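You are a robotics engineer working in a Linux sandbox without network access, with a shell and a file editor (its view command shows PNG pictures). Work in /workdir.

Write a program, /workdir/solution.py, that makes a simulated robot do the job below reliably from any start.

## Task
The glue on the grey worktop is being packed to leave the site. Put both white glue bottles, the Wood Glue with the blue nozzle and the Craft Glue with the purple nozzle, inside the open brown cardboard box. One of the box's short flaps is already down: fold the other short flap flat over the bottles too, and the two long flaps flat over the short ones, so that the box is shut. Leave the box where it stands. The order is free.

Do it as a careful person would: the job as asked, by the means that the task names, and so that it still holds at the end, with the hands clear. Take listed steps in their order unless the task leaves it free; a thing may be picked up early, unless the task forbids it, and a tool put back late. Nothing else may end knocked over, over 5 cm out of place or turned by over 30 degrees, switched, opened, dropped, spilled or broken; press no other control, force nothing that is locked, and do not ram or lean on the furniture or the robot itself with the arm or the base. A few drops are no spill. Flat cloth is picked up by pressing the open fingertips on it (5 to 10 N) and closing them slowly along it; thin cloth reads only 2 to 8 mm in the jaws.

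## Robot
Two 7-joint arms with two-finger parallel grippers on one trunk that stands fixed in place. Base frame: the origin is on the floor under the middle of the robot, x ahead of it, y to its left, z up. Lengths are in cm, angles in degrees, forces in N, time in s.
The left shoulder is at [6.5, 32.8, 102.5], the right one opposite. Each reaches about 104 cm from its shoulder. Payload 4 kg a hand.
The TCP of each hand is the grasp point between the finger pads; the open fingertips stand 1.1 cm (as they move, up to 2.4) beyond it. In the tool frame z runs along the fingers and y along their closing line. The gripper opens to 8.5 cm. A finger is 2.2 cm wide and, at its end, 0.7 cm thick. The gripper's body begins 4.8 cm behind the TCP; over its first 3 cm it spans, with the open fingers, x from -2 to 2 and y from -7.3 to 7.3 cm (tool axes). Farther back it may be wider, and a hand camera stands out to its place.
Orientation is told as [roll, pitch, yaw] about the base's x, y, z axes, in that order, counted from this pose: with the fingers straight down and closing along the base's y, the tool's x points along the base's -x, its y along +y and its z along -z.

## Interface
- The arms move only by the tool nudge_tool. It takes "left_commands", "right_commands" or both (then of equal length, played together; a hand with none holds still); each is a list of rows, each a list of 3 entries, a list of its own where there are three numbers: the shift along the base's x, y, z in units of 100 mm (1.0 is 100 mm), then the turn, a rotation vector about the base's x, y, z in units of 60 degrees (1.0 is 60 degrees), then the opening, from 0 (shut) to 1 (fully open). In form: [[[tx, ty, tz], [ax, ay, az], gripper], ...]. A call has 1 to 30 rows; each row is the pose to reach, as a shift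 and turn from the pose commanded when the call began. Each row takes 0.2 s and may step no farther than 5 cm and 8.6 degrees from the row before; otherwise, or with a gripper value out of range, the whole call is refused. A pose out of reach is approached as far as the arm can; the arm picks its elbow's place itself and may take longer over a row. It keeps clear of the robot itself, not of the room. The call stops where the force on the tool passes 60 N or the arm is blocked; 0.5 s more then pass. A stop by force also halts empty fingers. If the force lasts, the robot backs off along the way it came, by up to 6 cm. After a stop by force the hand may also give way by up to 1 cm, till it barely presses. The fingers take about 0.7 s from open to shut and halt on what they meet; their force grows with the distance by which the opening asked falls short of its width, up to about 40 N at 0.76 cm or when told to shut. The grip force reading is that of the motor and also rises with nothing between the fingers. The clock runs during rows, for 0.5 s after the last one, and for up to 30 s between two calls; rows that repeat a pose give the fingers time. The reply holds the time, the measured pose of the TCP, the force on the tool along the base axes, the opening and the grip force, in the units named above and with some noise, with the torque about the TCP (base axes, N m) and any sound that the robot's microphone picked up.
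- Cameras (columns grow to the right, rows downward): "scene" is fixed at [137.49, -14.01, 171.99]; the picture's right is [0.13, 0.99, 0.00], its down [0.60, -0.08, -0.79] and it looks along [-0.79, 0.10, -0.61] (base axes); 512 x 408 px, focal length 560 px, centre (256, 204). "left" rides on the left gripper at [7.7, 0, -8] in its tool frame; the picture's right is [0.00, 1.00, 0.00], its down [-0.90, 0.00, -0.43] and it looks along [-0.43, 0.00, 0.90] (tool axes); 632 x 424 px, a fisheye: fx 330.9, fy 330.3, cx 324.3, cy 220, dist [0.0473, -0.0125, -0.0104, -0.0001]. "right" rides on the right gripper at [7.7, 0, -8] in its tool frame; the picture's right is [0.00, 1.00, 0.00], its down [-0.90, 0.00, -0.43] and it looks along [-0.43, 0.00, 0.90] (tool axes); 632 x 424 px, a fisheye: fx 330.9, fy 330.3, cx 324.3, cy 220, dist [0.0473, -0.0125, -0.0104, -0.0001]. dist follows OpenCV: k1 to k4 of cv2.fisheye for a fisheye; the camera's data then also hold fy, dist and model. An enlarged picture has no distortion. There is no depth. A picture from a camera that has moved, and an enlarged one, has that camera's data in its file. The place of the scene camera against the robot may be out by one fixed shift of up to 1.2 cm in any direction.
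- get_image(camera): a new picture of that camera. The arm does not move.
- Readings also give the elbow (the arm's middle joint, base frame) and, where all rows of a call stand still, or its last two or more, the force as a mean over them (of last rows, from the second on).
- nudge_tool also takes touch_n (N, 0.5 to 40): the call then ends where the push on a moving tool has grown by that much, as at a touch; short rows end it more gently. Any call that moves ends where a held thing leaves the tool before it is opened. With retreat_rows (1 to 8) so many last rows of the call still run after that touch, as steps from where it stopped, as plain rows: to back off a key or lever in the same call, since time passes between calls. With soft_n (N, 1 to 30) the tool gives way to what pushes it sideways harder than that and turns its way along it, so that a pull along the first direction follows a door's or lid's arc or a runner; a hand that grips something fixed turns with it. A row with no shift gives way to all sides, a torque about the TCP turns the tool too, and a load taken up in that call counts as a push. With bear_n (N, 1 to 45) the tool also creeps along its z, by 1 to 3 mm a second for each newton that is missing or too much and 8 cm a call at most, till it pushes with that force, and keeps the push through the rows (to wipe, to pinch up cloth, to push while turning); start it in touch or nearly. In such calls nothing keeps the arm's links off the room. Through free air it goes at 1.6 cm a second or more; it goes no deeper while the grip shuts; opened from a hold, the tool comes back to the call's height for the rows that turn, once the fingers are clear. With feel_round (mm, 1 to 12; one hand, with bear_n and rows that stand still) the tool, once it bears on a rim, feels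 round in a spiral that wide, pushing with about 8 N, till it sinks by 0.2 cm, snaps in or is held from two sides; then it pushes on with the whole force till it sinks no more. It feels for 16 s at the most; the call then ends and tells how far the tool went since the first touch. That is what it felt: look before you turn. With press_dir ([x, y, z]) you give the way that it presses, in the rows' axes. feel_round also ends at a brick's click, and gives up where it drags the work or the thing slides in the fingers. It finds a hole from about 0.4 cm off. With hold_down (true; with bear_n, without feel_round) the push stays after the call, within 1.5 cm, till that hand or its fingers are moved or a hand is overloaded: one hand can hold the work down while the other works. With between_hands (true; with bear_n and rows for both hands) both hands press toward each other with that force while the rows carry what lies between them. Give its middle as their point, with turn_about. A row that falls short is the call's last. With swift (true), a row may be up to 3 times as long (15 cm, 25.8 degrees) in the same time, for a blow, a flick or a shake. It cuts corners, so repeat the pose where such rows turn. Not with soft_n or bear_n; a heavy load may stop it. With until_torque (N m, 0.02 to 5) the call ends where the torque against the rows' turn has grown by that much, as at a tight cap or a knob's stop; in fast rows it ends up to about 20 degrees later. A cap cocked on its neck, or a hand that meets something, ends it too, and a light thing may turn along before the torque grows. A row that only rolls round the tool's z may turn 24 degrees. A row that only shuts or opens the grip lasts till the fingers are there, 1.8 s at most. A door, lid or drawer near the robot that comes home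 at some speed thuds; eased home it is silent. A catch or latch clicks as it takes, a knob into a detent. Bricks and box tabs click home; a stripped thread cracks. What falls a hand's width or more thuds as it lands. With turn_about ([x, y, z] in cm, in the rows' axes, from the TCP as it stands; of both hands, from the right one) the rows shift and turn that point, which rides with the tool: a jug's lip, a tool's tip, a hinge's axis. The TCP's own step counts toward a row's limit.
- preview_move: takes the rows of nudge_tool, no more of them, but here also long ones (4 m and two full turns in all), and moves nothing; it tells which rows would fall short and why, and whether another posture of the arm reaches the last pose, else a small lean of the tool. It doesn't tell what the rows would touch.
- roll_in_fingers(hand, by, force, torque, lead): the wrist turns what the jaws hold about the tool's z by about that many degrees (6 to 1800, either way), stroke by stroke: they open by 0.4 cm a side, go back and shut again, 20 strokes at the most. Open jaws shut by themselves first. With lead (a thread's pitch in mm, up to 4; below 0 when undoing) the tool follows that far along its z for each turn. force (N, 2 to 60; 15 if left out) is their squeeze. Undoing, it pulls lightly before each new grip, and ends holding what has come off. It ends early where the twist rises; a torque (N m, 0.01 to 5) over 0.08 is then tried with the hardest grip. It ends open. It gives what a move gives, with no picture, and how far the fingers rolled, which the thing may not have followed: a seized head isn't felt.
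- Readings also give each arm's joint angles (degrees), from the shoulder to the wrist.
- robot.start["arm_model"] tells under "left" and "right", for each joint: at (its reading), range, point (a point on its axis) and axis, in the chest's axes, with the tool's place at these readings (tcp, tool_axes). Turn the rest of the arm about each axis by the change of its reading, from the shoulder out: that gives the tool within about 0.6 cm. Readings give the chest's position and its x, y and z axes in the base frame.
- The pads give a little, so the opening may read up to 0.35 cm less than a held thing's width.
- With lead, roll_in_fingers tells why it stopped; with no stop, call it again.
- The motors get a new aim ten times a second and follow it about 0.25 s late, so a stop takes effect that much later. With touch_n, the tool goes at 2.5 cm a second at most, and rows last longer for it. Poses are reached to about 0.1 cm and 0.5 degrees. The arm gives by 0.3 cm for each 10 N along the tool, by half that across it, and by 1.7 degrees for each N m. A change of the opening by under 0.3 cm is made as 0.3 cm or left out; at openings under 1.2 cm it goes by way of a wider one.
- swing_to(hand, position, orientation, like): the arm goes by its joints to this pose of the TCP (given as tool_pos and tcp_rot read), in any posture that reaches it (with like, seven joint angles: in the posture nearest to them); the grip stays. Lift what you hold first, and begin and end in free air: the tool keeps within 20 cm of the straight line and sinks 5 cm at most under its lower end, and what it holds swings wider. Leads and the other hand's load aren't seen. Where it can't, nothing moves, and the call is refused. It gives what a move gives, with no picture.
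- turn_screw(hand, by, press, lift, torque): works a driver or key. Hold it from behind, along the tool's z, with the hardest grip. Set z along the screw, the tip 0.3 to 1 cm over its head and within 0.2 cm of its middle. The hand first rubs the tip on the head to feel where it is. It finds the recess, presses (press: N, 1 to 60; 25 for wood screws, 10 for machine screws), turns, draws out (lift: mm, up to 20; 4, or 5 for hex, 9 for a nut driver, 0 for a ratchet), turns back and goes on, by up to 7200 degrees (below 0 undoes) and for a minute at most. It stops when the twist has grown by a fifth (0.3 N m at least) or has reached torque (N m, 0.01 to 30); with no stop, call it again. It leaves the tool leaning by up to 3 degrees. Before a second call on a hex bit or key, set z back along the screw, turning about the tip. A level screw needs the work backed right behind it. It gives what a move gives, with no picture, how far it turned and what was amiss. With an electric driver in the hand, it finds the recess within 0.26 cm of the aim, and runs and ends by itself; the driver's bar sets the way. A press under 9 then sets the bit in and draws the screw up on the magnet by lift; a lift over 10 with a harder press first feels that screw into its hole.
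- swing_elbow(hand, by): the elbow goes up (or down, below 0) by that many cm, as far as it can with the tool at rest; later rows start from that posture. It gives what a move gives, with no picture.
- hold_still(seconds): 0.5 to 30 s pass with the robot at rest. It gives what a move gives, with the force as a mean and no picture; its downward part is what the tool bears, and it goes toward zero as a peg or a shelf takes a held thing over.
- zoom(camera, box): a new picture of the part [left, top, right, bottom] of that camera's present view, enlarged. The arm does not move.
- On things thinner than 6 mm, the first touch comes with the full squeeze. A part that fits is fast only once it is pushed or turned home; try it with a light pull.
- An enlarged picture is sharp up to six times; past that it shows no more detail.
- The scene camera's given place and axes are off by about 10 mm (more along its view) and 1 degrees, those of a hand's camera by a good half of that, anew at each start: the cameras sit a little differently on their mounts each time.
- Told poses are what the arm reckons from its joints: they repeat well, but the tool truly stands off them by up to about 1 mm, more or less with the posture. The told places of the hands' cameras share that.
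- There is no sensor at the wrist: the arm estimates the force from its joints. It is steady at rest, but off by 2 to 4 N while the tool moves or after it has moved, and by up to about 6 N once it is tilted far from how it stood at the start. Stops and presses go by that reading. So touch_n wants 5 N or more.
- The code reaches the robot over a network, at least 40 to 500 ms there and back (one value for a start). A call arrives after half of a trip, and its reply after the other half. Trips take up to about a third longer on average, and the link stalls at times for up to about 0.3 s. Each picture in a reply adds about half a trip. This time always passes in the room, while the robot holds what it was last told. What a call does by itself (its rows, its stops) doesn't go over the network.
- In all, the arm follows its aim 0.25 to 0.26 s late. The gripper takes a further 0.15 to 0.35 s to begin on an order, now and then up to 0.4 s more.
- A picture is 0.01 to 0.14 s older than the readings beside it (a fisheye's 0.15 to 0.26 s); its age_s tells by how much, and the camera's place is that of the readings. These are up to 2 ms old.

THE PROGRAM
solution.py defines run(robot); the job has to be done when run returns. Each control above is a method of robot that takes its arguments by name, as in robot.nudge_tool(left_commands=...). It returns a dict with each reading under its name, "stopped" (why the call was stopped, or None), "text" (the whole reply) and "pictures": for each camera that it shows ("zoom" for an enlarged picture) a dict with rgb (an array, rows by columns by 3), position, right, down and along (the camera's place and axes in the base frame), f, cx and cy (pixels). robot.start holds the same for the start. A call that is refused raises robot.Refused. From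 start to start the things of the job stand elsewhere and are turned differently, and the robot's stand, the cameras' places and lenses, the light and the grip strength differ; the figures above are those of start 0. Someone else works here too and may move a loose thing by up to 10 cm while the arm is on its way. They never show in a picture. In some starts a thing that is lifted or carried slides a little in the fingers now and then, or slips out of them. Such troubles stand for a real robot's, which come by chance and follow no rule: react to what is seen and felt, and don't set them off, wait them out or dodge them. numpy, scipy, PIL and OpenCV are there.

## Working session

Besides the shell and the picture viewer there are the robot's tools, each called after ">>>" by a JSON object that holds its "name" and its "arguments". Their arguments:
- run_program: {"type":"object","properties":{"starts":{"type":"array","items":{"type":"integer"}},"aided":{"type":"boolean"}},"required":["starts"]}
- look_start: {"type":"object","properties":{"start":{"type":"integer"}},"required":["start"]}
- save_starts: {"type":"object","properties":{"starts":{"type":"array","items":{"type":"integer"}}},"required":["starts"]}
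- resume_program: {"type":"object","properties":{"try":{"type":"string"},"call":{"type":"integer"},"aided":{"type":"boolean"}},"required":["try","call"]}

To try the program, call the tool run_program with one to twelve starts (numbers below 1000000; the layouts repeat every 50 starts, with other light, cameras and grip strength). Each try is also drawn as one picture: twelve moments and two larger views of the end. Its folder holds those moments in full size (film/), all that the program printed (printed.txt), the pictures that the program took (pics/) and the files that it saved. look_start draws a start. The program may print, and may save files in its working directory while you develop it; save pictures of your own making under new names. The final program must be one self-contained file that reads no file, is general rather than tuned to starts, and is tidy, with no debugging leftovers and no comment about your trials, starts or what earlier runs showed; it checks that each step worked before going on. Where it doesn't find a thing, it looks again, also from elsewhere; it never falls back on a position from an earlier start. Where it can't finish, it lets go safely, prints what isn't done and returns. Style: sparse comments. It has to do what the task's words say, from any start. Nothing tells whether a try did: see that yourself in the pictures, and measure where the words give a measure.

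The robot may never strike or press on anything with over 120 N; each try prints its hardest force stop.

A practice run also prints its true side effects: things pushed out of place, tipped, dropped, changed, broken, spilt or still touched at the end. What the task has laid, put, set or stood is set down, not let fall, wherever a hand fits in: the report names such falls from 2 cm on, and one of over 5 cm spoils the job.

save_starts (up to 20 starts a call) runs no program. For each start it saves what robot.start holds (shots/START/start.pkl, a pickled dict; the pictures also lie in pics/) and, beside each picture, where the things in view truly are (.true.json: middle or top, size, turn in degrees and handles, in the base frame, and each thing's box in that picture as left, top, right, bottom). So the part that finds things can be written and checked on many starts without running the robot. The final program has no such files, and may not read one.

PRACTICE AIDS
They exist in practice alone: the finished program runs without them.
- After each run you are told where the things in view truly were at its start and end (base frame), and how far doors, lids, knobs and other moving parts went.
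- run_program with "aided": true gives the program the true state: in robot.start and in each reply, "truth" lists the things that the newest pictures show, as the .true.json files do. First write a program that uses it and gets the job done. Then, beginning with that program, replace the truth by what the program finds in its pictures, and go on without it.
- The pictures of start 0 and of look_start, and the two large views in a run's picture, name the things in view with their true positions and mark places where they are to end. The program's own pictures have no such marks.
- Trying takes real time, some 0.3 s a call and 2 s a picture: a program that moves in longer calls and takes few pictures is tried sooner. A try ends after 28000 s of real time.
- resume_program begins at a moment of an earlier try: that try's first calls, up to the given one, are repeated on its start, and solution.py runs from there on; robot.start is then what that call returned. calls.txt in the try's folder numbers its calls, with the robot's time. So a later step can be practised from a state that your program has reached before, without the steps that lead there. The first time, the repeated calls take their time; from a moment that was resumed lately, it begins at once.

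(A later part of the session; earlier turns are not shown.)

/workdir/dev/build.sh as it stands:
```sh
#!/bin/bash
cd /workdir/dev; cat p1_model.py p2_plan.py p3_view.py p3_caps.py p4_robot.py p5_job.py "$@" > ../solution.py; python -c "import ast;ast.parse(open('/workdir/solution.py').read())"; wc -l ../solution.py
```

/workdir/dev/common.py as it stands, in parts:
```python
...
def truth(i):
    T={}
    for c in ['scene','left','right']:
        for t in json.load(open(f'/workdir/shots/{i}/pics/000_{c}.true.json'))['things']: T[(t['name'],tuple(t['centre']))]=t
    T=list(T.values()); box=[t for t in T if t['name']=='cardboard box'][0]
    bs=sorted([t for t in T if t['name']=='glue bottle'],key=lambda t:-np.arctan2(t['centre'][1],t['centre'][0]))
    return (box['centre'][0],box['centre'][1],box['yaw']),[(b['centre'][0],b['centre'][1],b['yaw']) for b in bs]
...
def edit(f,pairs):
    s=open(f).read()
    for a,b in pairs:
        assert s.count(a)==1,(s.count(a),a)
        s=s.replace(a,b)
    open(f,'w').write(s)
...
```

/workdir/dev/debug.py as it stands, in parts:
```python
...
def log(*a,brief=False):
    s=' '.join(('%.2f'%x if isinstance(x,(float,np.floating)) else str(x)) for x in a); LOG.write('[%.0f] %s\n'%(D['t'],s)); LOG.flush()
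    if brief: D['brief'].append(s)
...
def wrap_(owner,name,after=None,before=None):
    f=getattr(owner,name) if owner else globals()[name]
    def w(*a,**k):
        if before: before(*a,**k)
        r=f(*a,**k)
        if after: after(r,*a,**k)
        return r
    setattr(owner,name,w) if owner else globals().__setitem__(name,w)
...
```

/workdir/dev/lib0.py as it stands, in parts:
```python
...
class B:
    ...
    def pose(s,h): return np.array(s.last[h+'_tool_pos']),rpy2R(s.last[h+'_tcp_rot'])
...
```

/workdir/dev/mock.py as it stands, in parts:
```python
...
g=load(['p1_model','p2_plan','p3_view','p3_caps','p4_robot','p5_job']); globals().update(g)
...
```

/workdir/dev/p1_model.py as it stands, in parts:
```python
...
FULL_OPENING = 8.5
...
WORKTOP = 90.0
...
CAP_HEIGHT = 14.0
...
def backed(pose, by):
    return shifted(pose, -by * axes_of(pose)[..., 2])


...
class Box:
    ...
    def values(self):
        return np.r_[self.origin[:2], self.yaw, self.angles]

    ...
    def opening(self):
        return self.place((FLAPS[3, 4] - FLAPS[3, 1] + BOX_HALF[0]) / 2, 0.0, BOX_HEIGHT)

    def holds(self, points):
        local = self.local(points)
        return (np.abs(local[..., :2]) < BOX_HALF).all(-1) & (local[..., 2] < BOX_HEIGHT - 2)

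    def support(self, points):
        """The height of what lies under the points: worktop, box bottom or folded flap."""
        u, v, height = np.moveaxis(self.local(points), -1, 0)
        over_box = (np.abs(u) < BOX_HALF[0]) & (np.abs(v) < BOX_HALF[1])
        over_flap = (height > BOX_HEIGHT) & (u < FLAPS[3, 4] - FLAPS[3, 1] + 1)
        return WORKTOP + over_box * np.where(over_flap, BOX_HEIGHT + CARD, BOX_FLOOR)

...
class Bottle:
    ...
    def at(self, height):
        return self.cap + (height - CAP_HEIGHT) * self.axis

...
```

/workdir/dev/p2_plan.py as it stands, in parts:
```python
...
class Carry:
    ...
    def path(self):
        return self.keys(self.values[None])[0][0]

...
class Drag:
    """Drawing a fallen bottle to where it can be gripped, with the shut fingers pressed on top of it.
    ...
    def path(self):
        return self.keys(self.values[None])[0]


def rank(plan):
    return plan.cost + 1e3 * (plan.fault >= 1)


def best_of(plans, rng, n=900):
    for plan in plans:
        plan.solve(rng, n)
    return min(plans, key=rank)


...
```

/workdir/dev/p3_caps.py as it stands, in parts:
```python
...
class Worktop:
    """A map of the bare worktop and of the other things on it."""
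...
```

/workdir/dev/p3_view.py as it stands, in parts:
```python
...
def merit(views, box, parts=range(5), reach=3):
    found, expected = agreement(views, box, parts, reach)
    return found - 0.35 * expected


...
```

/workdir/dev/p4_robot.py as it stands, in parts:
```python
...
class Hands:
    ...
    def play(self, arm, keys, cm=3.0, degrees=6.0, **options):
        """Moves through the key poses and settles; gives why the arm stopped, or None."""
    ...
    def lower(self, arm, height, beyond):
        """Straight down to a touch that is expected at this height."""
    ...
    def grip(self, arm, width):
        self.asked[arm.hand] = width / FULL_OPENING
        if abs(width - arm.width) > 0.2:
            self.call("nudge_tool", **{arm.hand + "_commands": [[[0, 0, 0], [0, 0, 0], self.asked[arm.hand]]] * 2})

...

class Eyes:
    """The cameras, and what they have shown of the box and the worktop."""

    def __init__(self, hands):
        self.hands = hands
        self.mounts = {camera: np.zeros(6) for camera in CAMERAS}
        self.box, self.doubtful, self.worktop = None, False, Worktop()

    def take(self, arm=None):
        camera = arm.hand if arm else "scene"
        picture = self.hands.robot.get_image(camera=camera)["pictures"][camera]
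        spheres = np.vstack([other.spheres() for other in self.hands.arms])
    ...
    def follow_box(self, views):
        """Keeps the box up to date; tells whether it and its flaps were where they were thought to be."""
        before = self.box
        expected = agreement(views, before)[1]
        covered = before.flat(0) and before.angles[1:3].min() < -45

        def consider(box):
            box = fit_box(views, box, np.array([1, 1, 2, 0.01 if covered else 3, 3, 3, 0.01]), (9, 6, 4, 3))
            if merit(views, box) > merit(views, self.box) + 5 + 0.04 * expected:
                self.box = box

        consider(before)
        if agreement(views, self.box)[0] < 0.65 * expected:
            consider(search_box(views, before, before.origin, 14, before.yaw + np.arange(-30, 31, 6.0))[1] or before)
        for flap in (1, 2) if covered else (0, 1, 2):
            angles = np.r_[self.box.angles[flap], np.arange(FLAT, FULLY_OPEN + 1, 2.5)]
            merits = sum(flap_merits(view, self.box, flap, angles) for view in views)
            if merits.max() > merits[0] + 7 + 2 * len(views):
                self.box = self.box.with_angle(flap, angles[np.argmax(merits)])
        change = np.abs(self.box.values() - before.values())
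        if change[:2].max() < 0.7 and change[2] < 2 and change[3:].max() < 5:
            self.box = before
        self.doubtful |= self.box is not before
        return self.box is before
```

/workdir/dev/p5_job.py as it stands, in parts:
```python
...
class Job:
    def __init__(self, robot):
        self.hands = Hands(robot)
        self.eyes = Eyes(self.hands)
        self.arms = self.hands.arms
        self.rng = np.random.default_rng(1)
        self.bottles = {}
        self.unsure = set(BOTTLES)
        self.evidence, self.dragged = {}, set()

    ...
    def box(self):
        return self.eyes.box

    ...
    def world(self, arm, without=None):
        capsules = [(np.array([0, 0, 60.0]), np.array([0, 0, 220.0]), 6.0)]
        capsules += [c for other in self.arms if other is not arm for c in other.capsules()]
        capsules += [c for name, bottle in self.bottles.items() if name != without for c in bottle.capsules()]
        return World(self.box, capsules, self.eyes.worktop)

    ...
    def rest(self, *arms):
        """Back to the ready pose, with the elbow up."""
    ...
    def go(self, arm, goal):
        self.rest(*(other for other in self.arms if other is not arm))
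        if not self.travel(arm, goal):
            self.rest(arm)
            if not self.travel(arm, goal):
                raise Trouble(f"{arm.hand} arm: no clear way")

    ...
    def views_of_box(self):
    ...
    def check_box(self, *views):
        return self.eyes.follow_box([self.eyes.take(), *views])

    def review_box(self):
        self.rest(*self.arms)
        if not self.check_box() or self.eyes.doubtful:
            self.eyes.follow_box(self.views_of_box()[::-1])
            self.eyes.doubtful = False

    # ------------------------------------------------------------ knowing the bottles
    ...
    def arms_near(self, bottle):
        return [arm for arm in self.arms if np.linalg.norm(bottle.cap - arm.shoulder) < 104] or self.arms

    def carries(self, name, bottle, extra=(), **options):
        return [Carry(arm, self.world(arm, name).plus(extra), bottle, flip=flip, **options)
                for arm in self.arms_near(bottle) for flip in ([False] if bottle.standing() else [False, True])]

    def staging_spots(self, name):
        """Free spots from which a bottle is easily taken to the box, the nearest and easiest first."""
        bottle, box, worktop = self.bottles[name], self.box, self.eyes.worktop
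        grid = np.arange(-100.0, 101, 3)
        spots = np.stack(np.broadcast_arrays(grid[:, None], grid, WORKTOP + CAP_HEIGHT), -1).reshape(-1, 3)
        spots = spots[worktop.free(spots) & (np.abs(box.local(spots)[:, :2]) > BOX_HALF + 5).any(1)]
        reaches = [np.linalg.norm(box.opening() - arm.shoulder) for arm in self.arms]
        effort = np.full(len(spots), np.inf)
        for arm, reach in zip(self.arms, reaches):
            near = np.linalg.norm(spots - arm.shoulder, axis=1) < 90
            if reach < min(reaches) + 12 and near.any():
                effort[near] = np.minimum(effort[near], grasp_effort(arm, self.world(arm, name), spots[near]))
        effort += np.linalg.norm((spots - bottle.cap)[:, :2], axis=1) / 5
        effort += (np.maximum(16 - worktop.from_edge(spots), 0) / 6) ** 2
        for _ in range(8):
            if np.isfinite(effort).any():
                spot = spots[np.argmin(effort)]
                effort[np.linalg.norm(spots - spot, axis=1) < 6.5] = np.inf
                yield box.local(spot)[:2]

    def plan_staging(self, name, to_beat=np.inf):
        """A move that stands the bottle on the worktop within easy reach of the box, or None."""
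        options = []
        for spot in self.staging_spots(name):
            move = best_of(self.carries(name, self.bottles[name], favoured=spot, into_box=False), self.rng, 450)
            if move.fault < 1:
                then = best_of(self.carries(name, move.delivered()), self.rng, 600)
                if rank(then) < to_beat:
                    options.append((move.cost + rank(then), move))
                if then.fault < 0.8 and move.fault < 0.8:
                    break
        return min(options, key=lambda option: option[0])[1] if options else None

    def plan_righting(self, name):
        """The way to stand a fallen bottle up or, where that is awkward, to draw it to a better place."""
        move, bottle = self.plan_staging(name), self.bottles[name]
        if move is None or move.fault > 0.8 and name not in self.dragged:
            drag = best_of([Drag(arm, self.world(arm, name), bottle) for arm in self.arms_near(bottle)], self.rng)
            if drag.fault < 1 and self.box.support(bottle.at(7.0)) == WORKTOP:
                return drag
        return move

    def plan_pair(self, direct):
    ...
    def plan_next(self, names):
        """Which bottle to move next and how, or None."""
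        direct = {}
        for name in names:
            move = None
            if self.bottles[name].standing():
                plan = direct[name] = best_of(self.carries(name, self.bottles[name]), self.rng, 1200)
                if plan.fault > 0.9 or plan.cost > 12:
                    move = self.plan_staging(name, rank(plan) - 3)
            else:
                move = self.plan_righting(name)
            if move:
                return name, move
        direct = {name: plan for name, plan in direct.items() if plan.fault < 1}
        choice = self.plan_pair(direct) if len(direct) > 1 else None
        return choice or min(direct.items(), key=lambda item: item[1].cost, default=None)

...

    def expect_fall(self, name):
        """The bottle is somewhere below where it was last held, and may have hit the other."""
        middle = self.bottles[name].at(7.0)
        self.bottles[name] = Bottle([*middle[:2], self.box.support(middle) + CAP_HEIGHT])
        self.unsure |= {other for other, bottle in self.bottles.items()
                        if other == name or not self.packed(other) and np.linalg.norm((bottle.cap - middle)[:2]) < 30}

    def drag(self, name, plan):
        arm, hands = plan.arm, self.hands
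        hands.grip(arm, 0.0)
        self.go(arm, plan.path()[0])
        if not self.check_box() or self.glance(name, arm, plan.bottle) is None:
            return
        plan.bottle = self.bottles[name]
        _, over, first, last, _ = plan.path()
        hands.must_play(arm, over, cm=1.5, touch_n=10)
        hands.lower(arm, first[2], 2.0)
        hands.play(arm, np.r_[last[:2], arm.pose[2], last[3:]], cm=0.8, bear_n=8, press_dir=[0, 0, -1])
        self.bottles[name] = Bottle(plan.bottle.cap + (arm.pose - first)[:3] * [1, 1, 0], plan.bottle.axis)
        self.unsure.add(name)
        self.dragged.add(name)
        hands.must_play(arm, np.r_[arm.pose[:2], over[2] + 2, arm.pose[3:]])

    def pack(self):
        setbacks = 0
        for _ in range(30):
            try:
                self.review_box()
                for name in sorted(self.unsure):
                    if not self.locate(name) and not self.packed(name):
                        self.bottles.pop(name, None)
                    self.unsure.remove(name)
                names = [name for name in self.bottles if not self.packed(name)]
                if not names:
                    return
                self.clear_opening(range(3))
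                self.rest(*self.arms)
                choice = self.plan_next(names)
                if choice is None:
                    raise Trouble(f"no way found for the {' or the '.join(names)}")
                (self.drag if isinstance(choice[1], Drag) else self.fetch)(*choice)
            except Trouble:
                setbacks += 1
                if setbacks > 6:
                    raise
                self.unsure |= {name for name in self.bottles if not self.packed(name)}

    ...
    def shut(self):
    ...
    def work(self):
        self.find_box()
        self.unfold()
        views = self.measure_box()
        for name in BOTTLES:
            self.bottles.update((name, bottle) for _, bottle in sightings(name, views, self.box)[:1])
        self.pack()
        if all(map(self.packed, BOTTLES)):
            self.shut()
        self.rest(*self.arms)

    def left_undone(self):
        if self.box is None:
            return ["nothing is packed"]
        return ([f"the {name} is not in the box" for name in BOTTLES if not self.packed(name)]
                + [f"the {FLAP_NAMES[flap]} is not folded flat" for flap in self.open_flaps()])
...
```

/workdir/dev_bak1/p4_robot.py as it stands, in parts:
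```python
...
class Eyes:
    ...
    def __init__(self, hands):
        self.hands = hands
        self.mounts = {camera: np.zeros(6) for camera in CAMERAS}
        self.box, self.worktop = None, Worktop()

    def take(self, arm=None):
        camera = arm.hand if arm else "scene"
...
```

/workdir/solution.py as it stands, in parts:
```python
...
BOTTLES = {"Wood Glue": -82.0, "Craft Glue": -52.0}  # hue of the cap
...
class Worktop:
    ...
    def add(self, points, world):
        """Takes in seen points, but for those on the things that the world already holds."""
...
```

```bash
cd /workdir/dev; cat debug.py force.py mock.py common.py
```

```text
# ======== development only
import pickle,time,sys,traceback
np.set_printoptions(precision=1,suppress=True,linewidth=250)
D=dict(t=0,truth={},rec=[],job=None,T0=time.time(),brief=[]); LOG=open('log.txt','w')
def log(*a,brief=False):
    s=' '.join(('%.2f'%x if isinstance(x,(float,np.floating)) else str(x)) for x in a); LOG.write('[%.0f] %s\n'%(D['t'],s)); LOG.flush()
    if brief: D['brief'].append(s)
def tb(b):
    T=[t for t in D.get('T',[]) if t['name']=='glue bottle']
    if not T or b is None: return ''
    t=min(T,key=lambda t:np.linalg.norm(t['centre']-b.at(8.75))); return 'err%s tilt%s/%.0f yaw%s/%.0f'%(b.at(8.75)-t['centre'],t.get('tilt'),angle_between(b.axis,UP),t.get('yaw'),heading_of(b.axis))
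def bs(b): return 'None' if b is None else '%s%s'%(b.cap,'' if b.axis[2]>.999 else (b.axis*100).round().astype(int))
def wrap_(owner,name,after=None,before=None):
    f=getattr(owner,name) if owner else globals()[name]
    def w(*a,**k):
        if before: before(*a,**k)
        r=f(*a,**k)
        if after: after(r,*a,**k)
        return r
    setattr(owner,name,w) if owner else globals().__setitem__(name,w)
def on_call(r,s,control,**k):
    D['t']=r.get('time_s',D['t']); D['n']=D.get('n',0)+1
    if control!='get_image': D['reply']=r
    if control=='get_image':
        cam=k['camera']; D['T']=r.get('truth',[]); J=D['job']; f=sys._getframe(2); names=[]
        while f and len(names)<3:
            if f.f_code.co_name not in('w','<listcomp>','take'): names.append(f.f_code.co_name)
            f=f.f_back
        D['rec'].append(dict(cam=cam,caller='/'.join(names),truth=D['T'],reply={a:b for a,b in D['reply'].items() if a not in('pictures','truth','text')},pic={a:b for a,b in r['pictures'][cam].items() if a!='rgb'},
            box=J.box and J.box.values(),mounts={c:m.copy() for c,m in J.eyes.mounts.items()},bottles={n:(b.cap,b.axis) for n,b in J.bottles.items()}))
        pickle.dump(D['rec'],open('rec.pkl','wb'))
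    if r.get('stopped') and not('as much as was asked' in r['stopped'] and k.get('touch_n')==5): log('STOP',r['stopped'][:110],'call',D['n'],brief=True)
wrap_(Hands,'call',on_call)
wrap_(Hands,'play',lambda r,s,arm,keys,**k: r=='it fell short' and log('SHORT',arm.pose,np.atleast_2d(keys)[-1],np.degrees(arm.q),brief=True))
wrap_(Hands,'lower',lambda r,s,arm,h,b: log(' lowered to',arm.pose[2]-h,'w',arm.width))
wrap_(Hands,'grip',lambda r,s,arm,w: w==0 and log(' grip',arm.width,'call',D['n']))
wrap_(Trouble,'__init__',lambda r,s,m: log('TROUBLE',m,'call',D.get('n'),brief=True))
def boxerr(box):
    T=D.get('T',[]); b=[t for t in T if t['name']=='cardboard box']
    return '' if not b or box is None else 'true %s %s %s'%(b[0]['centre'][:2],b[0]['yaw'],[t['now'] for t in T if 'flap' in t['name']])
wrap_(Eyes,'find_box',lambda r,s,v: log('find_box',r,s.box and s.box.values(),boxerr(s.box)))
wrap_(Eyes,'calibrate',lambda r,s,v: log('calibrate',r,s.box.values(),boxerr(s.box),[round(float(f/(e+.01)),2) for f,e in(agreement([x],s.box) for x in v)],brief=not r))
wrap_(Eyes,'follow_box',lambda r,s,v: (not r or np.any(D['b0']!=s.box.values())) and log('BOX' if not r else 'box',len(v),D['b0'],'>',s.box.values(),boxerr(s.box),brief=not r),lambda s,v: D.__setitem__('b0',s.box.values()))
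wrap_(None,'sightings',lambda r,n,v,box: log('  sight',n[0],len(v),'pic',len(D['rec']),' '.join('%.1f%s'%(s,bs(b)) for s,b in r[:3]),tb(r[0][1]) if r else ''))
wrap_(Job,'locate',lambda r,s,n: log('located',n,r,bs(s.bottles.get(n)),brief=not r or not s.bottles[n].standing()))
wrap_(Job,'glance',lambda r,s,n,arm,e: r is None and log('GONE',n[0],bs(e),'pic',len(D['rec']),brief=True))
wrap_(Job,'fetch',lambda r,s,n,p: log('left',n[0],bs(s.bottles.get(n)),'packed',s.packed(n)),
      lambda s,n,p: (log('%s%s%s%s:%.0f/%.2f'%(n[0],p.arm.hand[0],'' if p.by_cap else '-up','' if p.into_box else '-STAGE',p.cost,p.fault),brief=True),log(' keys','call',D['n'],str(p.path().round().astype(int)).replace('\n',''))))
wrap_(Job,'drag',None,lambda s,n,p: (log('%s%s-DRAG:%.0f/%.2f'%(n[0],p.arm.hand[0],p.cost,p.fault),brief=True),log(' keys','call',D['n'],str(p.path().round().astype(int)).replace('\n',''))))
def dump(job,*a):
    D.setdefault('states',{})[D['n']]=dict(box=job.box.values(),mounts={c:m.copy() for c,m in job.eyes.mounts.items()},bottles={n:(b.cap,b.axis) for n,b in job.bottles.items()},unsure=set(job.unsure),worktop={k:np.copy(v) if v is not None else None for k,v in vars(job.eyes.worktop).items()})
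    pickle.dump(D['states'],open('states.pkl','wb'))
wrap_(Job,'review_box',None,dump); wrap_(Job,'plan_next',None,dump)
wrap_(Job,'expect_fall',None,lambda s,n: log('FALL',n[0],s.box.local(s.bottles[n].at(0.)).round().astype(int),brief=True))
wrap_(Job,'push',None,lambda s,p: (log('f%d%s%s>%.0f:%.2f'%(p.flap,p.arm.hand[0],'*'*abs(p.finger),p.last,p.fault),brief=True),log(' call',D['n'],p.values[:5])))
wrap_(Job,'__init__',lambda r,s,robot: D.__setitem__('job',s))
_run=run
class Proxy:
    def __init__(s,r): s.r=r; D['reply']=r.start
    def __getattr__(s,k): return getattr(s.r,k)
    def get_image(s,camera): r=s.r.get_image(camera=camera); on_call(r,None,'get_image',camera=camera); return r
def run(robot):
    robot=Proxy(robot)
    try: _run(robot)
    except Exception: log(traceback.format_exc(),brief=True)
    print('%.0fs/%.0fs'%(D['t'],time.time()-D['T0']),' | '.join(D['brief']))

# dev only: lets each bottle go once on its first way to the box, to practise the recovery
_play=Hands.play; FR=np.random.default_rng(); FD={}
def play(s,arm,keys,*a,**k):
    f=sys._getframe(1)
    if f.f_code.co_name=='carry' and f.f_locals['plan'].into_box:
        n=f.f_locals['name']; leg=FD.setdefault(n,FR.choice([5,4,3,2],p=[.3,.4,.25,.05]))
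        if leg==len(f.f_locals['keys']):
            FD[n]=0; r=_play(s,arm,arm.pose+FR.uniform(.1,1)*(keys-arm.pose),*a,**k)
            if s.holding(arm): s.grip(arm,5.0); s.grip(arm,0.0); log('FORCED')
            return 'left'
    return _play(s,arm,keys,*a,**k)
Hands.play=play
"""kinematic mock: checks Job logic + planning on the 50 layouts; argv: slip prob, layouts"""
from common import *
import traceback
g=load(['p1_model','p2_plan','p3_view','p3_caps','p4_robot','p5_job']); globals().update(g)
class V:
    def __init__(s,arm): s.arm=arm; s.eye=arm.pose[:3]+axes_of(arm.pose)@[7.7,0,-8] if arm else np.array([137,-14,172.])
    def shows(s,p,box): return True
class R:
    class Refused(Exception): pass
    def __init__(s,i,p,seed):
        s.i=i; s.start=start(i); s.arms={h:Arm(s.start,h) for h in HANDS}; b,bs=truth(i); s.box=Box(*b); s.B={n:Bottle([*x[:2],104]) for n,x in zip(BOTTLES,bs)}
        s.held=None; s.t=0; s.p=p; s.rng=np.random.default_rng(seed+i); s.log=[]; s.cmd={h:(a.pose[:3].copy(),axes_of(a.pose)) for h,a in s.arms.items()}
    def reply(s,stop=None):
        r={'stopped':stop}
        for h,a in s.arms.items():
            p,A=(v[0] for v in a.forward(a.q[None])[:2]); r[h+'_tool_pos']=p; r[h+'_tcp_rot']=Rotation.from_matrix(A@FINGERS_DOWN).as_euler('xyz',degrees=True); r[h+'_joint angles']=np.degrees(a.q); r[h+'_gripper_width']=a.width
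        return r
    def hold_still(s,seconds): return s.reply()
    def swing_to(s,hand,position,orientation,like):
        a=s.arms[hand]; a.q=np.radians(like); s.cmd[hand]=tuple(v[0] for v in a.forward(a.q[None])[:2]); s.t+=2.5; return s.reply()
    def fall(s,n):
        f=s.B[n].at(7.); rng=s.rng; L=s.box.local(f); inside=(np.abs(L[:2])<BOX_HALF).all(); h=s.B[n].at(0.)[2]-90
        if s.B[n].standing() and h<5: s.B[n]=Bottle([*f[:2],104+.6*inside]); s.log.append('SLIP-stands'); return
        for k in range(500):
            d=level(rng.uniform(0,360)); mid=f+d*rng.uniform(0,1 if not s.B[n].standing() else 0)+d*rng.uniform(5,12)*(1 if s.B[n].standing() else .3)*(1+k/100); mid[2]=92.1+.6*inside; ax=level(heading_of(d)+rng.normal(0,25)); B=Bottle(mid+7*ax,ax)
            m=(np.abs(s.box.local(np.array([B.at(h) for h in(0,5,10,17)]))[:,:2])-BOX_HALF).max(1)
            if ((-m if inside else m)>[3.3,3.3,3.3,.5]).all() and Box(0,0,table_frame(s.i)).local(mid)[0]>52 and all(np.linalg.norm(o.at(2.)-B.at(x))>6.5 for m_,o in s.B.items() if m_!=n for x in(1,7,12)): break
        s.B[n]=B; v=mid-s.arms[s.held[1]].shoulder; s.log.append('SLIP-in' if inside else 'SLIP(r%.0f a%.0f gap%.0f)'%(np.hypot(*v[:2]),wrap(heading_of(ax)-heading_of(v)),(np.abs(s.box.local(mid)[:2])-BOX_HALF).max()))
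    def nudge_tool(s,touch_n=None,bear_n=None,press_dir=None,**kw):
        (k,rows),=kw.items(); h=k.split('_')[0]; a=s.arms[h]; p0,A0=s.cmd[h]; s.t+=.7; last=np.zeros(3),Rotation.identity(); assert len(rows)<=30
        for sh,tu,op in rows:
            rot=Rotation.from_rotvec(np.array(tu)*60,degrees=True); sh=np.array(sh)*10.
            assert np.linalg.norm(sh-last[0])<=5 and np.degrees((rot*last[1].inv()).magnitude())<=8.6; last=sh,rot
            p,A=p0+sh,rot.as_matrix()@A0; s.t+=.2
            for _ in range(3): a.q=np.clip(a.step(a.q[None],p,A[None])[0][0],*a.range.T)
            p,A=(v[0] for v in a.forward(a.q[None])[:2]); dp=p-s.cmd[h][0]; s.cmd[h]=p,A
            if bear_n:
                n=min(s.B,key=lambda n:np.linalg.norm(s.B[n].at(6.)-p)); s.B[n]=Bottle(s.B[n].cap+dp*[1,1,0],s.B[n].axis); continue
            if op>0:
                a.width=op*8.5
                if s.held and s.held[1]==h:
                    b=s.B[s.held[0]]; z=.6*s.box.holds(b.cap); ok=b.axis[2]>.98 and abs(b.cap[2]-104-z)<.6 or abs(b.axis[2])<.15 and b.at(7.)[2]<93+z
                    if not ok: s.log.append('DROPPED %s %s'%(b.cap,b.axis))
                    s.B[s.held[0]]=Bottle([*b.cap[:2],104+z]) if b.standing() else Bottle([*b.cap[:2],92.1+z],b.axis*[1,1,0]); s.held=None
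            elif not s.held and a.width>0:
                a.width=0
                for n,b in s.B.items():
                    if np.linalg.norm(b.cap-p)<2.5 or np.linalg.norm(b.at(7.)-p)<2.5: s.held=(n,h,(b.cap-p)@A,b.axis@A); a.width=2.9 if b.standing() else 6.6; s.slip=s.t+s.rng.uniform(2,10) if s.rng.random()<s.p else 1e9
            if s.held and s.held[1]==h:
                n=s.held[0]; b=s.B[n]=Bottle(p+A@s.held[2],A@s.held[3])
                if s.t>s.slip: s.fall(n); s.held=None; a.width=0; return s.reply('left the tool')
                if touch_n and min(b.at(0.)[2],b.at(7.)[2]-2.1)<90+.6*s.box.holds(b.cap)+.1: return s.reply('touch')
            elif touch_n==5 and (p[2]<96.3 or 110<p[2]<115.5): return s.reply('touch')
        return s.reply()
def go(i,p,seed):
    r=R(i,p,seed); job=Job(r); E=job.eyes; t=time.time()
    E.take=lambda arm=None: V(arm); E.calibrate=lambda v: True; E.follow_box=lambda v: True; E.map_worktop=lambda *a: None
    def fb(v): E.box=r.box; E.worktop=fake_worktop(g,i,r.box); return True
    E.find_box=fb; g['missing']=lambda *a: False; g['trued']=lambda b,v: b
    g['sightings']=lambda n,views,box: [(1.5,r.B[n])] if any(v.arm and np.linalg.norm(v.eye-r.B[n].cap)<(55 if len(views)<5 else 99) for v in views) else []
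    of,op,ot=job.fetch,job.push,Trouble.__init__
    def fetch(n,p): r.log.append('%s%s:%s%s%.0f/%.2f'%(n[0],p.arm.hand[0],'' if p.by_cap else 'up','' if p.into_box else 'STAGE',p.cost,p.fault)); of(n,p)
    def push(s): r.log.append('f%d%s%s>%.0f:%.0f/%.2f'%(s.flap,s.arm.hand[0],'' if not s.finger else '*',s.last,s.cost,s.fault) if s.fault>.7 or s.last>-90 else 'f%d'%s.flap); op(s)
    od=job.drag; job.drag=lambda n,p: (r.log.append('%s%s:DRAG%.0f/%.2f'%(n[0],p.arm.hand[0],p.cost,p.fault)),od(n,p))
    job.fetch,job.push=fetch,push; Trouble.__init__=lambda s,m: r.log.append('T['+m+']')
    if os.environ.get('NOSHUT'): job.shut=lambda: None; job.open_flaps=lambda: []
    try: job.work()
    except Trouble: pass
    except Exception: traceback.print_exc()
    print(i,'FAIL' if job.left_undone() else 'ok','%.0fs/%.0f'%(r.t,time.time()-t),' '.join(r.log),flush=True); return job,r
if __name__=='__main__':
    for i in sys.argv[2:]: go(int(i),float(sys.argv[1]),int(os.environ.get('S',0)))
import json,pickle,sys,time,os
os.environ.setdefault('OPENBLAS_NUM_THREADS','1')
import numpy as np
np.set_printoptions(precision=1,suppress=True,linewidth=200)
def load(parts):
    g={}
    for p in parts: exec(compile(open(f'/workdir/dev/{p}.py').read(),p,'exec'),g)
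    return g
def start(i): return pickle.load(open(f'/workdir/shots/{i}/start.pkl','rb'))
def truth(i):
    T={}
    for c in ['scene','left','right']:
        for t in json.load(open(f'/workdir/shots/{i}/pics/000_{c}.true.json'))['things']: T[(t['name'],tuple(t['centre']))]=t
    T=list(T.values()); box=[t for t in T if t['name']=='cardboard box'][0]
    bs=sorted([t for t in T if t['name']=='glue bottle'],key=lambda t:-np.arctan2(t['centre'][1],t['centre'][0]))
    return (box['centre'][0],box['centre'][1],box['yaw']),[(b['centre'][0],b['centre'][1],b['yaw']) for b in bs]
import glob,cv2
def records(run):
    rec=pickle.load(open(f'/workdir/runs/{run}/rec.pkl','rb'))
    files=[f for f in sorted(glob.glob(f'/workdir/runs/{run}/pics/*.png')) if not os.path.basename(f).startswith('000')]
    for r,f in zip(rec,files):
        assert r['cam'] in f
        r['file']=f; r['pic']=dict(r['pic'],rgb=cv2.imread(f)[:,:,::-1].copy())
    return rec[:len(files)]
def blockers(g,arms,cam,origin):
    S=np.vstack([a.spheres() for a in arms]); return S[np.linalg.norm(S[:,:3]-origin,axis=1)>S[:,3]+1.5]
def set_arms(g,arms,reply):
    for a in arms:
        a.q=np.radians(reply[a.hand+'_joint angles']); a.pose=g['pose_of'](np.array(reply[a.hand+'_tool_pos']),a.told_axes(reply)); a.width=min(8.5,max(0,reply[a.hand+'_gripper_width']))
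def draw(g,v,box,out=None,sc=1):
    im=cv2.resize(v.rgb,None,fx=sc,fy=sc,interpolation=cv2.INTER_CUBIC); o=g['Outline'](v,box).match(3)
    for p,f in zip(o.pixels,o.found()): cv2.circle(im,tuple(((p+.5)*sc-.5).round().astype(int).tolist()),1,(0,255,0) if f>.5 else (255,0,0),-1)
    if out: cv2.imwrite(out,im[:,:,::-1])
    return im
RUNS=['007_start0','007_start2']+['008_start%d'%i for i in(6,17,23,25,29,44)]
def true_box(g,T,like=None):
    b=[t for t in T if t['name']=='cardboard box']
    if not b: return None
    b=b[0]; yaw=b['yaw']; ang=np.full(4,np.nan); ys=[]
    for t in T:
        if 'flap' in t['name']:
            h=g['heading_of'](np.array(t['pivot'])-b['centre']); k=np.argmin(np.abs(g['wrap'](h-yaw-g['FLAPS'][:,0]))); ang[k]=t['now']; ys.append(g['wrap'](h-yaw-g['FLAPS'][k,0]))
    return np.r_[b['centre'][:2],yaw+(np.mean(ys) if ys else 0),ang]
def run_views(g,run):
    i=int(run.split('start')[1]); s=start(i); arms=[g['Arm'](s,h) for h in g['HANDS']]; M={c:np.zeros(6) for c in('scene','left','right')}
    p=s['pictures']['scene']; first=g['View'](p,'scene',M,blockers(g,arms,'scene',p['position'])); R=records(run)
    for r in R:
        set_arms(g,arms,r['reply']); r['view']=g['View'](r['pic'],r['cam'],M,blockers(g,arms,r['cam'],r['pic']['position'])); r['poses']={a.hand:a.pose.copy() for a in arms}
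    return first,R,M
def calibrated(g,run):
    first,R,M=run_views(g,run); MS=('scene','left','right')
    sc,box=g['search_box']([first],g['Box'](0,0,0),(55,0),70,np.arange(0,360,10.),['scene'])
    V=[r['view'] for r in R if 'measure_box' in r['caller']]
    box=g['fit_box'](V,box,np.array([4,4,4,1,1,1,.1]),(30,20,14,9,6,4,3,3),MS)
    return first,R,M,V,box
def table_frame(i): return {17:-45.,25:45.}.get(i,0.)
def fake_worktop(g,i,box):
    W=g['Worktop'](); R=g['Box'](0,0,table_frame(i)); G=np.stack(np.meshgrid(np.arange(50,118,.5),np.arange(-62,95,.5),[0.]),-1).reshape(-1,3); P=[]
    def blk(x0,x1,y0,y1,h): G[(G[:,0]>x0)&(G[:,0]<x1)&(G[:,1]>y0)&(G[:,1]<y1),2]=h
    for k in ((86,92,-51,-45,19),(97,103,-12,18,5),(91,105,15,20,4),(103,111,-40,-26,3),(63,75,54,78,3.5),(98,112,45,54,24),(92,108,64,74,26)):
        blk(*k)
        P.append(np.stack(np.meshgrid(np.arange(k[0],k[1],.7),np.arange(k[2],k[3],.7),np.arange(1,k[4],.7)),-1).reshape(-1,3))
    P=R.place(*np.vstack([G]+P).T); P=P[~box.holds(P)]; W.add(P,g['World'](box)); return W
def ready_arms(g,i,box):
    s=start(i); arms=[g['Arm'](s,h) for h in g['HANDS']]
    for arm in arms:
        h=arm.side*max(arm.side*g['heading_of'](box.origin-arm.shoulder)+35,12); arm.pose=np.r_[(arm.shoulder+42*g['level'](h))[:2],139,h,58,0]; arm.q=arm.roomy_posture(arm.pose)
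    return arms
def why(g,plan,thr=.75):
    S=g['Score']; old=S.limit; out=[]
    def lim(s,e,room,w=1.):
        x=np.maximum(e/room,0); f=sys._getframe(1); nm=f.f_code.co_name; ln=f.f_lineno
        if nm=='keep_clear': ln='%d<%d'%(ln,f.f_back.f_lineno)
        if x.max()>thr: out.append('%s:%s %.2f@%s'%(nm[:6],ln,x.max(),tuple(int(k) for k in np.unravel_index(x.argmax(),x.shape)[1:])))
        old(s,e,room,w)
    S.limit=lim; plan.judge(plan.values[None]); S.limit=old; return '; '.join(out)
def edit(f,pairs):
    s=open(f).read()
    for a,b in pairs:
        assert s.count(a)==1,(s.count(a),a)
        s=s.replace(a,b)
    open(f,'w').write(s)
def rec_views(g,run,sel=None):
    """records with views built from the mounts and box that the job had then"""
    i=int(run.split('start')[1])%50; s=start(i); arms=[g['Arm'](s,h) for h in g['HANDS']]
    rec=pickle.load(open(f'/workdir/runs/{run}/rec.pkl','rb'))
    files=[f for f in sorted(glob.glob(f'/workdir/runs/{run}/pics/*.png'),key=lambda f:int(os.path.basename(f).split('_')[0])) if not os.path.basename(f).startswith('000')]
    out={}
    for k,(r,f) in enumerate(zip(rec,files),1):
        if sel is not None and not(sel(k,r) if callable(sel) else k in sel): continue
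        assert r['cam'] in f
        set_arms(g,arms,r['reply']); r['file']=f; M=rec[min(max(k,9),len(rec)-1)]['mounts']
        r['view']=g['View'](dict(r['pic'],rgb=cv2.imread(f)[:,:,::-1].copy()),r['cam'],M,blockers(g,arms,r['cam'],r['pic']['position']))
        b=rec[min(max(k,9),len(rec)-1)]['box']; r['Box']=g['Box'](*b[:3],b[3:]); out[k]=r
    return out
```

```bash
cd /workdir/dev; mkdir -p /tmp/mk; rm -rf /tmp/snap; cp -r /workdir/dev /tmp/snap; (timeout 3000 python mock.py 0 11 12 13 14 15 17 18 20 21 22 24 26 27 28 30 31 32 > /tmp/mk/a.txt 2>&1 &) ; (timeout 3000 python mock.py 0 33 34 35 36 37 39 40 41 42 43 45 46 47 48 49 > /tmp/mk/b.txt 2>&1 &); python - <<'E'
from common import *
for i in range(50):
    b,bs=truth(i); print(i,np.round(b).astype(int),[tuple(np.round(x[:2]).astype(int).tolist()) for x in bs],end=' | ' if i%2==0 else '\n')
E
```

```text
0 [ 74   0 -95] [(66, 27), (62, -34)] | 1 [ 73   4 -10] [(79, 37), (92, -23)]
2 [70 12 -1] [(60, 46), (90, -37)] | 3 [ 71   3 -87] [(93, 34), (96, -42)]
4 [ 68  -3 -68] [(85, 46), (69, -59)] | 5 [ 73   5 180] [(69, 29), (66, -49)]
6 [71 14 -1] [(58, 57), (61, -13)] | 7 [ 73   5 180] [(63, 32), (56, -24)]
8 [ 71   1 -94] [(84, 39), (61, -47)] | 9 [ 69   9 -99] [(58, 46), (76, -48)]
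10 [69 12 76] [(58, 48), (62, -48)] | 11 [68  8 98] [(60, 48), (72, -53)]
12 [ 71  -3 -92] [(83, 46), (60, -50)] | 13 [ 78   5 180] [(89, 44), (65, -28)]
14 [ 78   5 180] [(61, 48), (83, -31)] | 15 [ 67  12 110] [(59, 58), (56, -19)]
16 [68  9 88] [(90, 30), (84, -40)] | 17 [ 60 -33  51] [(90, -22), (8, -75)]
18 [  74   16 -100] [(88, 50), (65, -56)] | 19 [76 18 88] [(66, 44), (72, -21)]
20 [ 67  23 -92] [(69, 54), (65, -50)] | 21 [70 -3 76] [(65, 50), (68, -43)]
22 [  73    9 -178] [(69, 35), (62, -39)] | 23 [ 78   0 180] [(70, 20), (65, -31)]
24 [  67    4 -103] [(64, 38), (78, -45)] | 25 [ 48  49 157] [(17, 72), (75, 7)]
26 [ 78   0 180] [(80, 54), (75, -38)] | 27 [73 -2 79] [(70, 28), (73, -51)]
28 [  73   -6 -177] [(78, 27), (73, -53)] | 29 [72 10 95] [(92, 33), (62, -42)]
30 [ 68  10 -66] [(59, 54), (57, -44)] | 31 [ 83   5 180] [(63, 27), (74, -22)]
32 [68 17 11] [(78, 44), (67, -44)] | 33 [ 76  18 -87] [(75, 55), (88, -26)]
34 [ 73   0 180] [(80, 31), (59, -27)] | 35 [65 21 -1] [(73, 49), (67, -21)]
36 [68 -8 91] [(70, 42), (69, -47)] | 37 [ 83   0 180] [(80, 25), (63, -30)]
38 [ 71  -8 -90] [(87, 35), (73, -32)] | 39 [72  5 90] [(83, 46), (73, -47)]
40 [ 78   0 180] [(56, 32), (64, -57)] | 41 [72 -5 86] [(79, 31), (84, -41)]
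42 [62 10 -5] [(82, 46), (68, -38)] | 43 [68  9  9] [(81, 38), (77, -25)]
44 [ 78   0 180] [(82, 19), (63, -42)] | 45 [65 26  3] [(63, 55), (60, -31)]
46 [ 83   5 180] [(61, 24), (68, -21)] | 47 [ 74   0 -91] [(82, 31), (66, -33)]
48 [  71    1 -104] [(86, 38), (87, -33)] | 49 [ 73   1 -75] [(80, 31), (70, -40)]
```

View /workdir/shots/17/pics/000_scene.png

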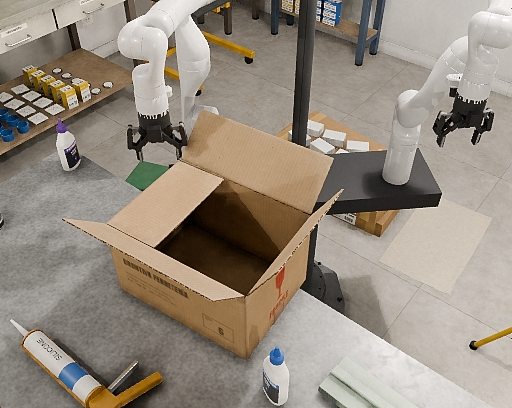

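```bash
cd /workdir/dev; sleep 420; cat /tmp/mk/a.txt /tmp/mk/b.txt; cat t_17.py | head -30; cat t_follow.py
```

```text
11 ok 215s/23 Wl:3/0.33 Cr:2/0.19 f0 f1 f2
12 ok 214s/29 Wl:2/0.39 Cr:3/0.36 f0 f2 f1
13 ok 215s/28 Wl:3/0.63 Cr:3/0.34 f0 f1 f2
14 ok 212s/30 Wl:3/0.66 Cr:3/0.33 f0 f1 f2
15 ok 214s/31 Wl:3/0.36 Cr:2/0.21 f0 f1 f2
17 ok 279s/53 Cr:2/0.16 Wr:STAGE14/0.89 Wr:2/0.15 f0 f1 f2
18 ok 217s/20 Wl:2/0.48 Cr:3/0.40 f0 f2 f1
20 ok 213s/29 Wl:2/0.33 Cr:3/0.43 f0 f2 f1
21 ok 215s/33 Wl:3/0.45 Cr:2/0.22 f0 f1 f2
22 ok 209s/33 Wl:3/0.69 Cr:3/0.33 f0 f1 f2
24 ok 208s/23 Wl:2/0.16 Cr:3/0.32 f0 f2 f1
26 ok 222s/30 Wl:3/0.63 Cr:3/0.31 f0 f1 f2
27 ok 217s/24 Wl:4/0.61 Cr:2/0.24 f0 f1 f2
28 ok 208s/23 Wl:3/0.41 Cr:3/0.38 f0 f2 f1
30 ok 210s/30 Wl:2/0.28 Cr:3/0.43 f0 f2 f1
33 ok 217s/33 Wl:2/0.55 Cr:3/0.60 f0 f2 f1
34 ok 214s/31 Wl:3/0.70 Cr:3/0.45 f0 f1 f2
35 ok 295s/64 Wl:3/0.57 Cl:3/0.76 f1r>58:0/0.00 f2l>58:0/0.00 f0r*>-20:6/0.69 f0 f2 f1
36 ok 212s/31 Wl:3/0.34 Cr:2/0.15 f0 f1 f2
37 ok 215s/42 Wl:4/0.67 Cl:6/0.79 f0 f1 f2
39 ok 215s/21 Wl:3/0.38 Cr:2/0.26 f0 f1 f2
40 ok 212s/22 Wl:4/0.70 Cr:3/0.45 f0 f1 f2
41 ok 222s/24 Wl:3/0.52 Cr:2/0.33 f0 f1 f2
42 ok 232s/37 Wl:2/0.33 Cr:2/0.28 f0r*>-20:2/0.69 f0 f2 f1
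43 ok 266s/55 Wl:3/0.36 Cr:3/0.49 f1r>58:0/0.00 f0l*>-20:2/0.58 f0 f1 f2
45 ok 268s/72 Wl:3/0.33 Cl:3/0.37 f1l>58:0/0.01 f0l*>-20:10/0.73 T[left arm: no clear way] f0l*>-20:12/0.75 f0 f2 f1
from common import *
g=load(['p1_model','p2_plan','p3_view','p3_caps']); globals().update(g); rng=np.random.default_rng(0)
i=17; b,bs=truth(i); print(b,bs); box=Box(*b); arms=ready_arms(g,i,box); W=fake_worktop(g,i,box); B=[Bottle([*x[:2],104]) for x in bs]
print([a.shoulder for a in arms],[np.linalg.norm((box.opening()-a.shoulder)[:2]) for a in arms])
T=Box(0,0,-45.)
for cap in [B[0].cap,B[1].cap]+[T.place(x,y,14.) for x,y in((58,28),(58,40),(66,36),(58,-30))]:
  for j,a in enumerate(arms):
    if np.linalg.norm(cap-a.shoulder)>104: continue
    p=best_of([Carry(a,World(box,arms[1-j].capsules(),W),Bottle(cap))],rng,1200); print(cap,T.local(cap)[:2],a.hand,'%.1f/%.2f'%(p.cost,p.fault),p.values[:5],why(g,p,.8))
from common import *
g=load(['p1_model','p2_plan','p3_view','p3_caps','p4_robot']); globals().update(g)
def follow(box,V):
    E=Eyes(None); E.box=box; E.follow_box(V); return E.box
for run in sys.argv[1:]:
    R=rec_views(g,run,lambda k,r:k>9 and('push' in r['caller'] or 'shut' in r['caller'])); n=0; bad=[]; last=np.array([30,45,45,-90.])
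    for k,r in R.items():
        tb=true_box(g,r['truth'])
        if tb is not None: last=np.where(np.isnan(tb[3:]),last,tb[3:])
        if r['cam']!='scene' or 'check_box' not in r['caller']: continue
        T=Box(*r['box'][:3],last); V=[r['view']]
        if k-1 in R and R[k-1]['cam']!='scene' and 'push' in R[k-1]['caller']: V.append(R[k-1]['view'])
        after=len(V)>1 and 'look' in R[k-1]['caller']
        tests=[('true',T)]
        if after:
            for f in range(3):
                if f==0 and last[1:3].min()<-45: continue
                tests+=[('f%d=%d'%(f,a),T.with_angle(f,a)) for a in((-90,) if last[f]>-80 else (40,-70))]
        for nm,B in tests:
            o=follow(B,V); e=np.abs(o.values()-T.values()); n+=1
            if e[3:].max()>6 or e[:2].max()>1: bad.append('%d(%d) %s true%s got%s'%(k,len(V),nm,last[:3].round(),o.angles[:3].round()))
    print(run,n,'bad:',len(bad),*['\n   '+b for b in bad],flush=True)
```

```bash
cd /workdir/dev; sleep 100; cat /tmp/mk/a.txt /tmp/mk/b.txt | grep -E '^(31|32|46|47|48|49) '; python - <<'E'
from common import *
edit('p4_robot.py',[
('''class Eyes:
    """The cameras, and what they have shown of the box and the worktop."""
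''','''class Eyes:
    """The cameras, and what they have shown of the box and the worktop."""
    SAME_BOX = np.array([0.7, 0.7, 2, 5, 5, 5, 5])
'''),
('''        self.box, self.doubtful, self.worktop = None, False, Worktop()
''','''        self.box, self.worktop = None, Worktop()
        self.doubted, self.false_alarms = None, [np.zeros(7)]
'''),
('''        change = np.abs(self.box.values() - before.values())
        if change[:2].max() < 0.7 and change[2] < 2 and change[3:].max() < 5:
            self.box = before
        self.doubtful |= self.box is not before
        return self.box is before
''','''        if (np.abs(self.box.values() - before.values() - self.false_alarms) < self.SAME_BOX).all(1).any():
            self.box = before
        else:
            self.doubted = self.doubted or before
        return self.box is before

    def settle_box(self, views):
        """Decides from many views whether a change that a few of them showed is real."""
        before, change = self.doubted, self.box.values() - self.doubted.values()
        self.box = max(before, self.box, key=lambda box: merit(views, box))
        self.follow_box(views)
        if (np.abs(self.box.values() - before.values()) < self.SAME_BOX).all():
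            self.false_alarms.append(change)
        self.doubted = None
''')])
edit('p5_job.py',[
('''        if not self.check_box() or self.eyes.doubtful:
            self.eyes.follow_box(self.views_of_box()[::-1])
            self.eyes.doubtful = False
''','''        self.check_box()
        if self.eyes.doubted:
            self.eyes.settle_box(self.views_of_box()[::-1])
'''),
("self.evidence, self.dragged = {}, set()","self.evidence, self.drags = {}, dict.fromkeys(BOTTLES, 0)"),
('''    def staging_spots(self, name):
        """Free spots from which a bottle is easily taken to the box, the nearest and easiest first."""
''','''    def free_spots(self, name, arms):
        """Spots where one of these arms could easily take the bottle, the nearest and easiest first."""
'''),
('''        reaches = [np.linalg.norm(box.opening() - arm.shoulder) for arm in self.arms]
        effort = np.full(len(spots), np.inf)
        for arm, reach in zip(self.arms, reaches):
            near = np.linalg.norm(spots - arm.shoulder, axis=1) < 90
            if reach < min(reaches) + 12 and near.any():
''','''        effort = np.full(len(spots), np.inf)
        for arm in arms:
            near = np.linalg.norm(spots - arm.shoulder, axis=1) < 90
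            if near.any():
'''),
('''    def plan_staging(self, name, to_beat=np.inf):
        """A move that stands the bottle on the worktop within easy reach of the box, or None."""
        options = []
        for spot in self.staging_spots(name):
''','''    def plan_staging(self, name, arms, to_beat=np.inf):
        """A move that stands the bottle on the worktop within easy reach of these arms, or None."""
        options = []
        for spot in self.free_spots(name, arms):
'''),
('''        move, bottle = self.plan_staging(name), self.bottles[name]
        if move is None or move.fault > 0.8 and name not in self.dragged:
            drag = best_of([Drag(arm, self.world(arm, name), bottle) for arm in self.arms_near(bottle)], self.rng)
            if drag.fault < 1 and self.box.support(bottle.at(7.0)) == WORKTOP:
                return drag
        return move
''','''        bottle, drags = self.bottles[name], self.drags[name]
        arms = self.arms_near(bottle)
        move = self.plan_staging(name, self.arms_for_box())
        if move is None or move.fault > 0.8:
            nearest = min(arms, key=lambda arm: np.linalg.norm(bottle.cap - arm.shoulder))
            move = min(filter(None, [move, self.plan_staging(name, [nearest])]), key=rank, default=None)
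        if (move is None and drags < 5 or drags == 0 and move.fault > 0.8) and self.box.support(bottle.at(7.0)) == WORKTOP:
            drag = best_of([Drag(arm, self.world(arm, name), bottle) for arm in arms], self.rng)
            if drag.fault < 1:
                return drag
        return move
'''),
('''    def carries(self''','''    def arms_for_box(self):
        reaches = [np.linalg.norm(self.box.opening() - arm.shoulder) for arm in self.arms]
        return [arm for arm, reach in zip(self.arms, reaches) if reach < min(reaches) + 12]

    def carries(self'''),
("move = self.plan_staging(name, rank(plan) - 3)","move = self.plan_staging(name, self.arms_for_box(), rank(plan) - 3)"),
("self.dragged.add(name)","self.drags[name] += 1"),
('''            try:
                self.review_box()
                for name in sorted(self.unsure):''','''            try:
                self.let_go()
                self.review_box()
                for name in sorted(self.unsure):'''),
('''    def expect_fall(self, name):''','''    def let_go(self):
        """Sets down whatever a hand still holds."""
        for arm in filter(self.hands.holding, self.arms):
            self.hands.lower(arm, self.box.support(arm.pose[:3]) + CAP_HEIGHT, CAP_HEIGHT - 3)
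            self.hands.grip(arm, FULL_OPENING)
            self.hands.play(arm, backed(arm.pose, 6.0), cm=1.5, touch_n=10)

    def expect_fall(self, name):'''),
('''        self.pack()
        if all(map(self.packed, BOTTLES)):
            self.shut()
        self.rest(*self.arms)
''','''        self.pack()
        if all(map(self.packed, BOTTLES)):
            self.shut()

    def withdraw(self):
        if self.box is not None:
            self.let_go()
            self.rest(*self.arms)
'''),
('''    try:
        job.work()
    except Trouble as trouble:
        print(f"Stopped: {trouble}.")
''','''    for stage in (job.work, job.withdraw):
        try:
            stage()
        except (Trouble, ArithmeticError, LookupError, ValueError, cv2.error) as trouble:
            print(f"Stopped: {trouble}.")
''')])
edit('mock.py',[("E.follow_box=lambda v: True;","E.follow_box=lambda v: True; E.settle_box=lambda v: None;"),("    try: job.work()\n","    try: job.work(); job.withdraw()\n")])
edit('debug.py',[("wrap_(Job,'__init__'","wrap_(Eyes,'settle_box',lambda r,s,v: log('settled',s.box.values(),'false alarms',len(s.false_alarms)-1,brief=True))\n_work=Job.work\ndef work(s):\n    try: _work(s)\n    except Trouble: raise\n    except Exception: log(traceback.format_exc(),brief=True); raise\nJob.work=work\nwrap_(Job,'__init__'")])
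E
cat > /tmp/t45.py <<'E'
import sys; sys.path.insert(0,'/workdir/dev')
import mock; from mock import *
pt=g['plan_transit']; fails=[]
def w(arm,world,goal,rng):
    r=pt(arm,world,goal,rng)
    if r is None:
        print('no transit',arm.hand,arm.pose,np.degrees(arm.q),goal,arm.width,world.box.values(),flush=True)
    return r
g['plan_transit']=w
for i in sys.argv[1:]: go(int(i),0,0)
E
python /tmp/t45.py 45 & python /tmp/t45.py 35; wait
```

```text
31 ok 213s/38 Wl:6/0.74 Cr:5/0.77 f0 f1 f2
32 ok 290s/59 Wl:3/0.50 Cr:6/0.78 f1r>58:0/0.00 f0l*>-20:3/0.70 T[left arm: no clear way] f0l*>-20:3/0.69 f0 f2 f1
46 ok 220s/40 Cr:4/0.70 Wl:7/0.72 f0 f1 f2
47 ok 220s/31 Wl:2/0.63 Cr:3/0.38 f0 f2 f1
48 ok 215s/21 Wl:2/0.61 Cr:3/0.33 f0 f2 f1
49 ok 221s/30 Wl:2/0.46 Cr:3/0.28 f0 f2 f1
no transit left [ 43.1  52.6 139.   27.8  58.   -0. ] [ -5.4 -18.9  11.3  84.   14.2  57.3 -11. ] [ 90.6  37.6 122.4 -38.4  78.  -28. ] 8.5 [ 65.   25.6   3.   30.   58.   45.  -90. ]
no transit left [ 43.1  52.6 139.   27.8  58.   -0. ] [ -5.4 -18.9  11.3  84.   14.2  57.3 -11. ] [ 90.6  37.6 122.4 -38.4  78.  -28. ] 8.5 [ 65.   25.6   3.   30.   58.   45.  -90. ]
35 ok 295s/65 Wl:3/0.57 Cl:3/0.76 f1r>58:0/0.00 f2l>58:0/0.00 f0r*>-20:6/0.69 f0 f2 f1
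45 ok 268s/72 Wl:3/0.33 Cl:3/0.37 f1l>58:0/0.01 f0l*>-20:10/0.73 T[left arm: no clear way] f0l*>-20:12/0.75 f0 f2 f1
```

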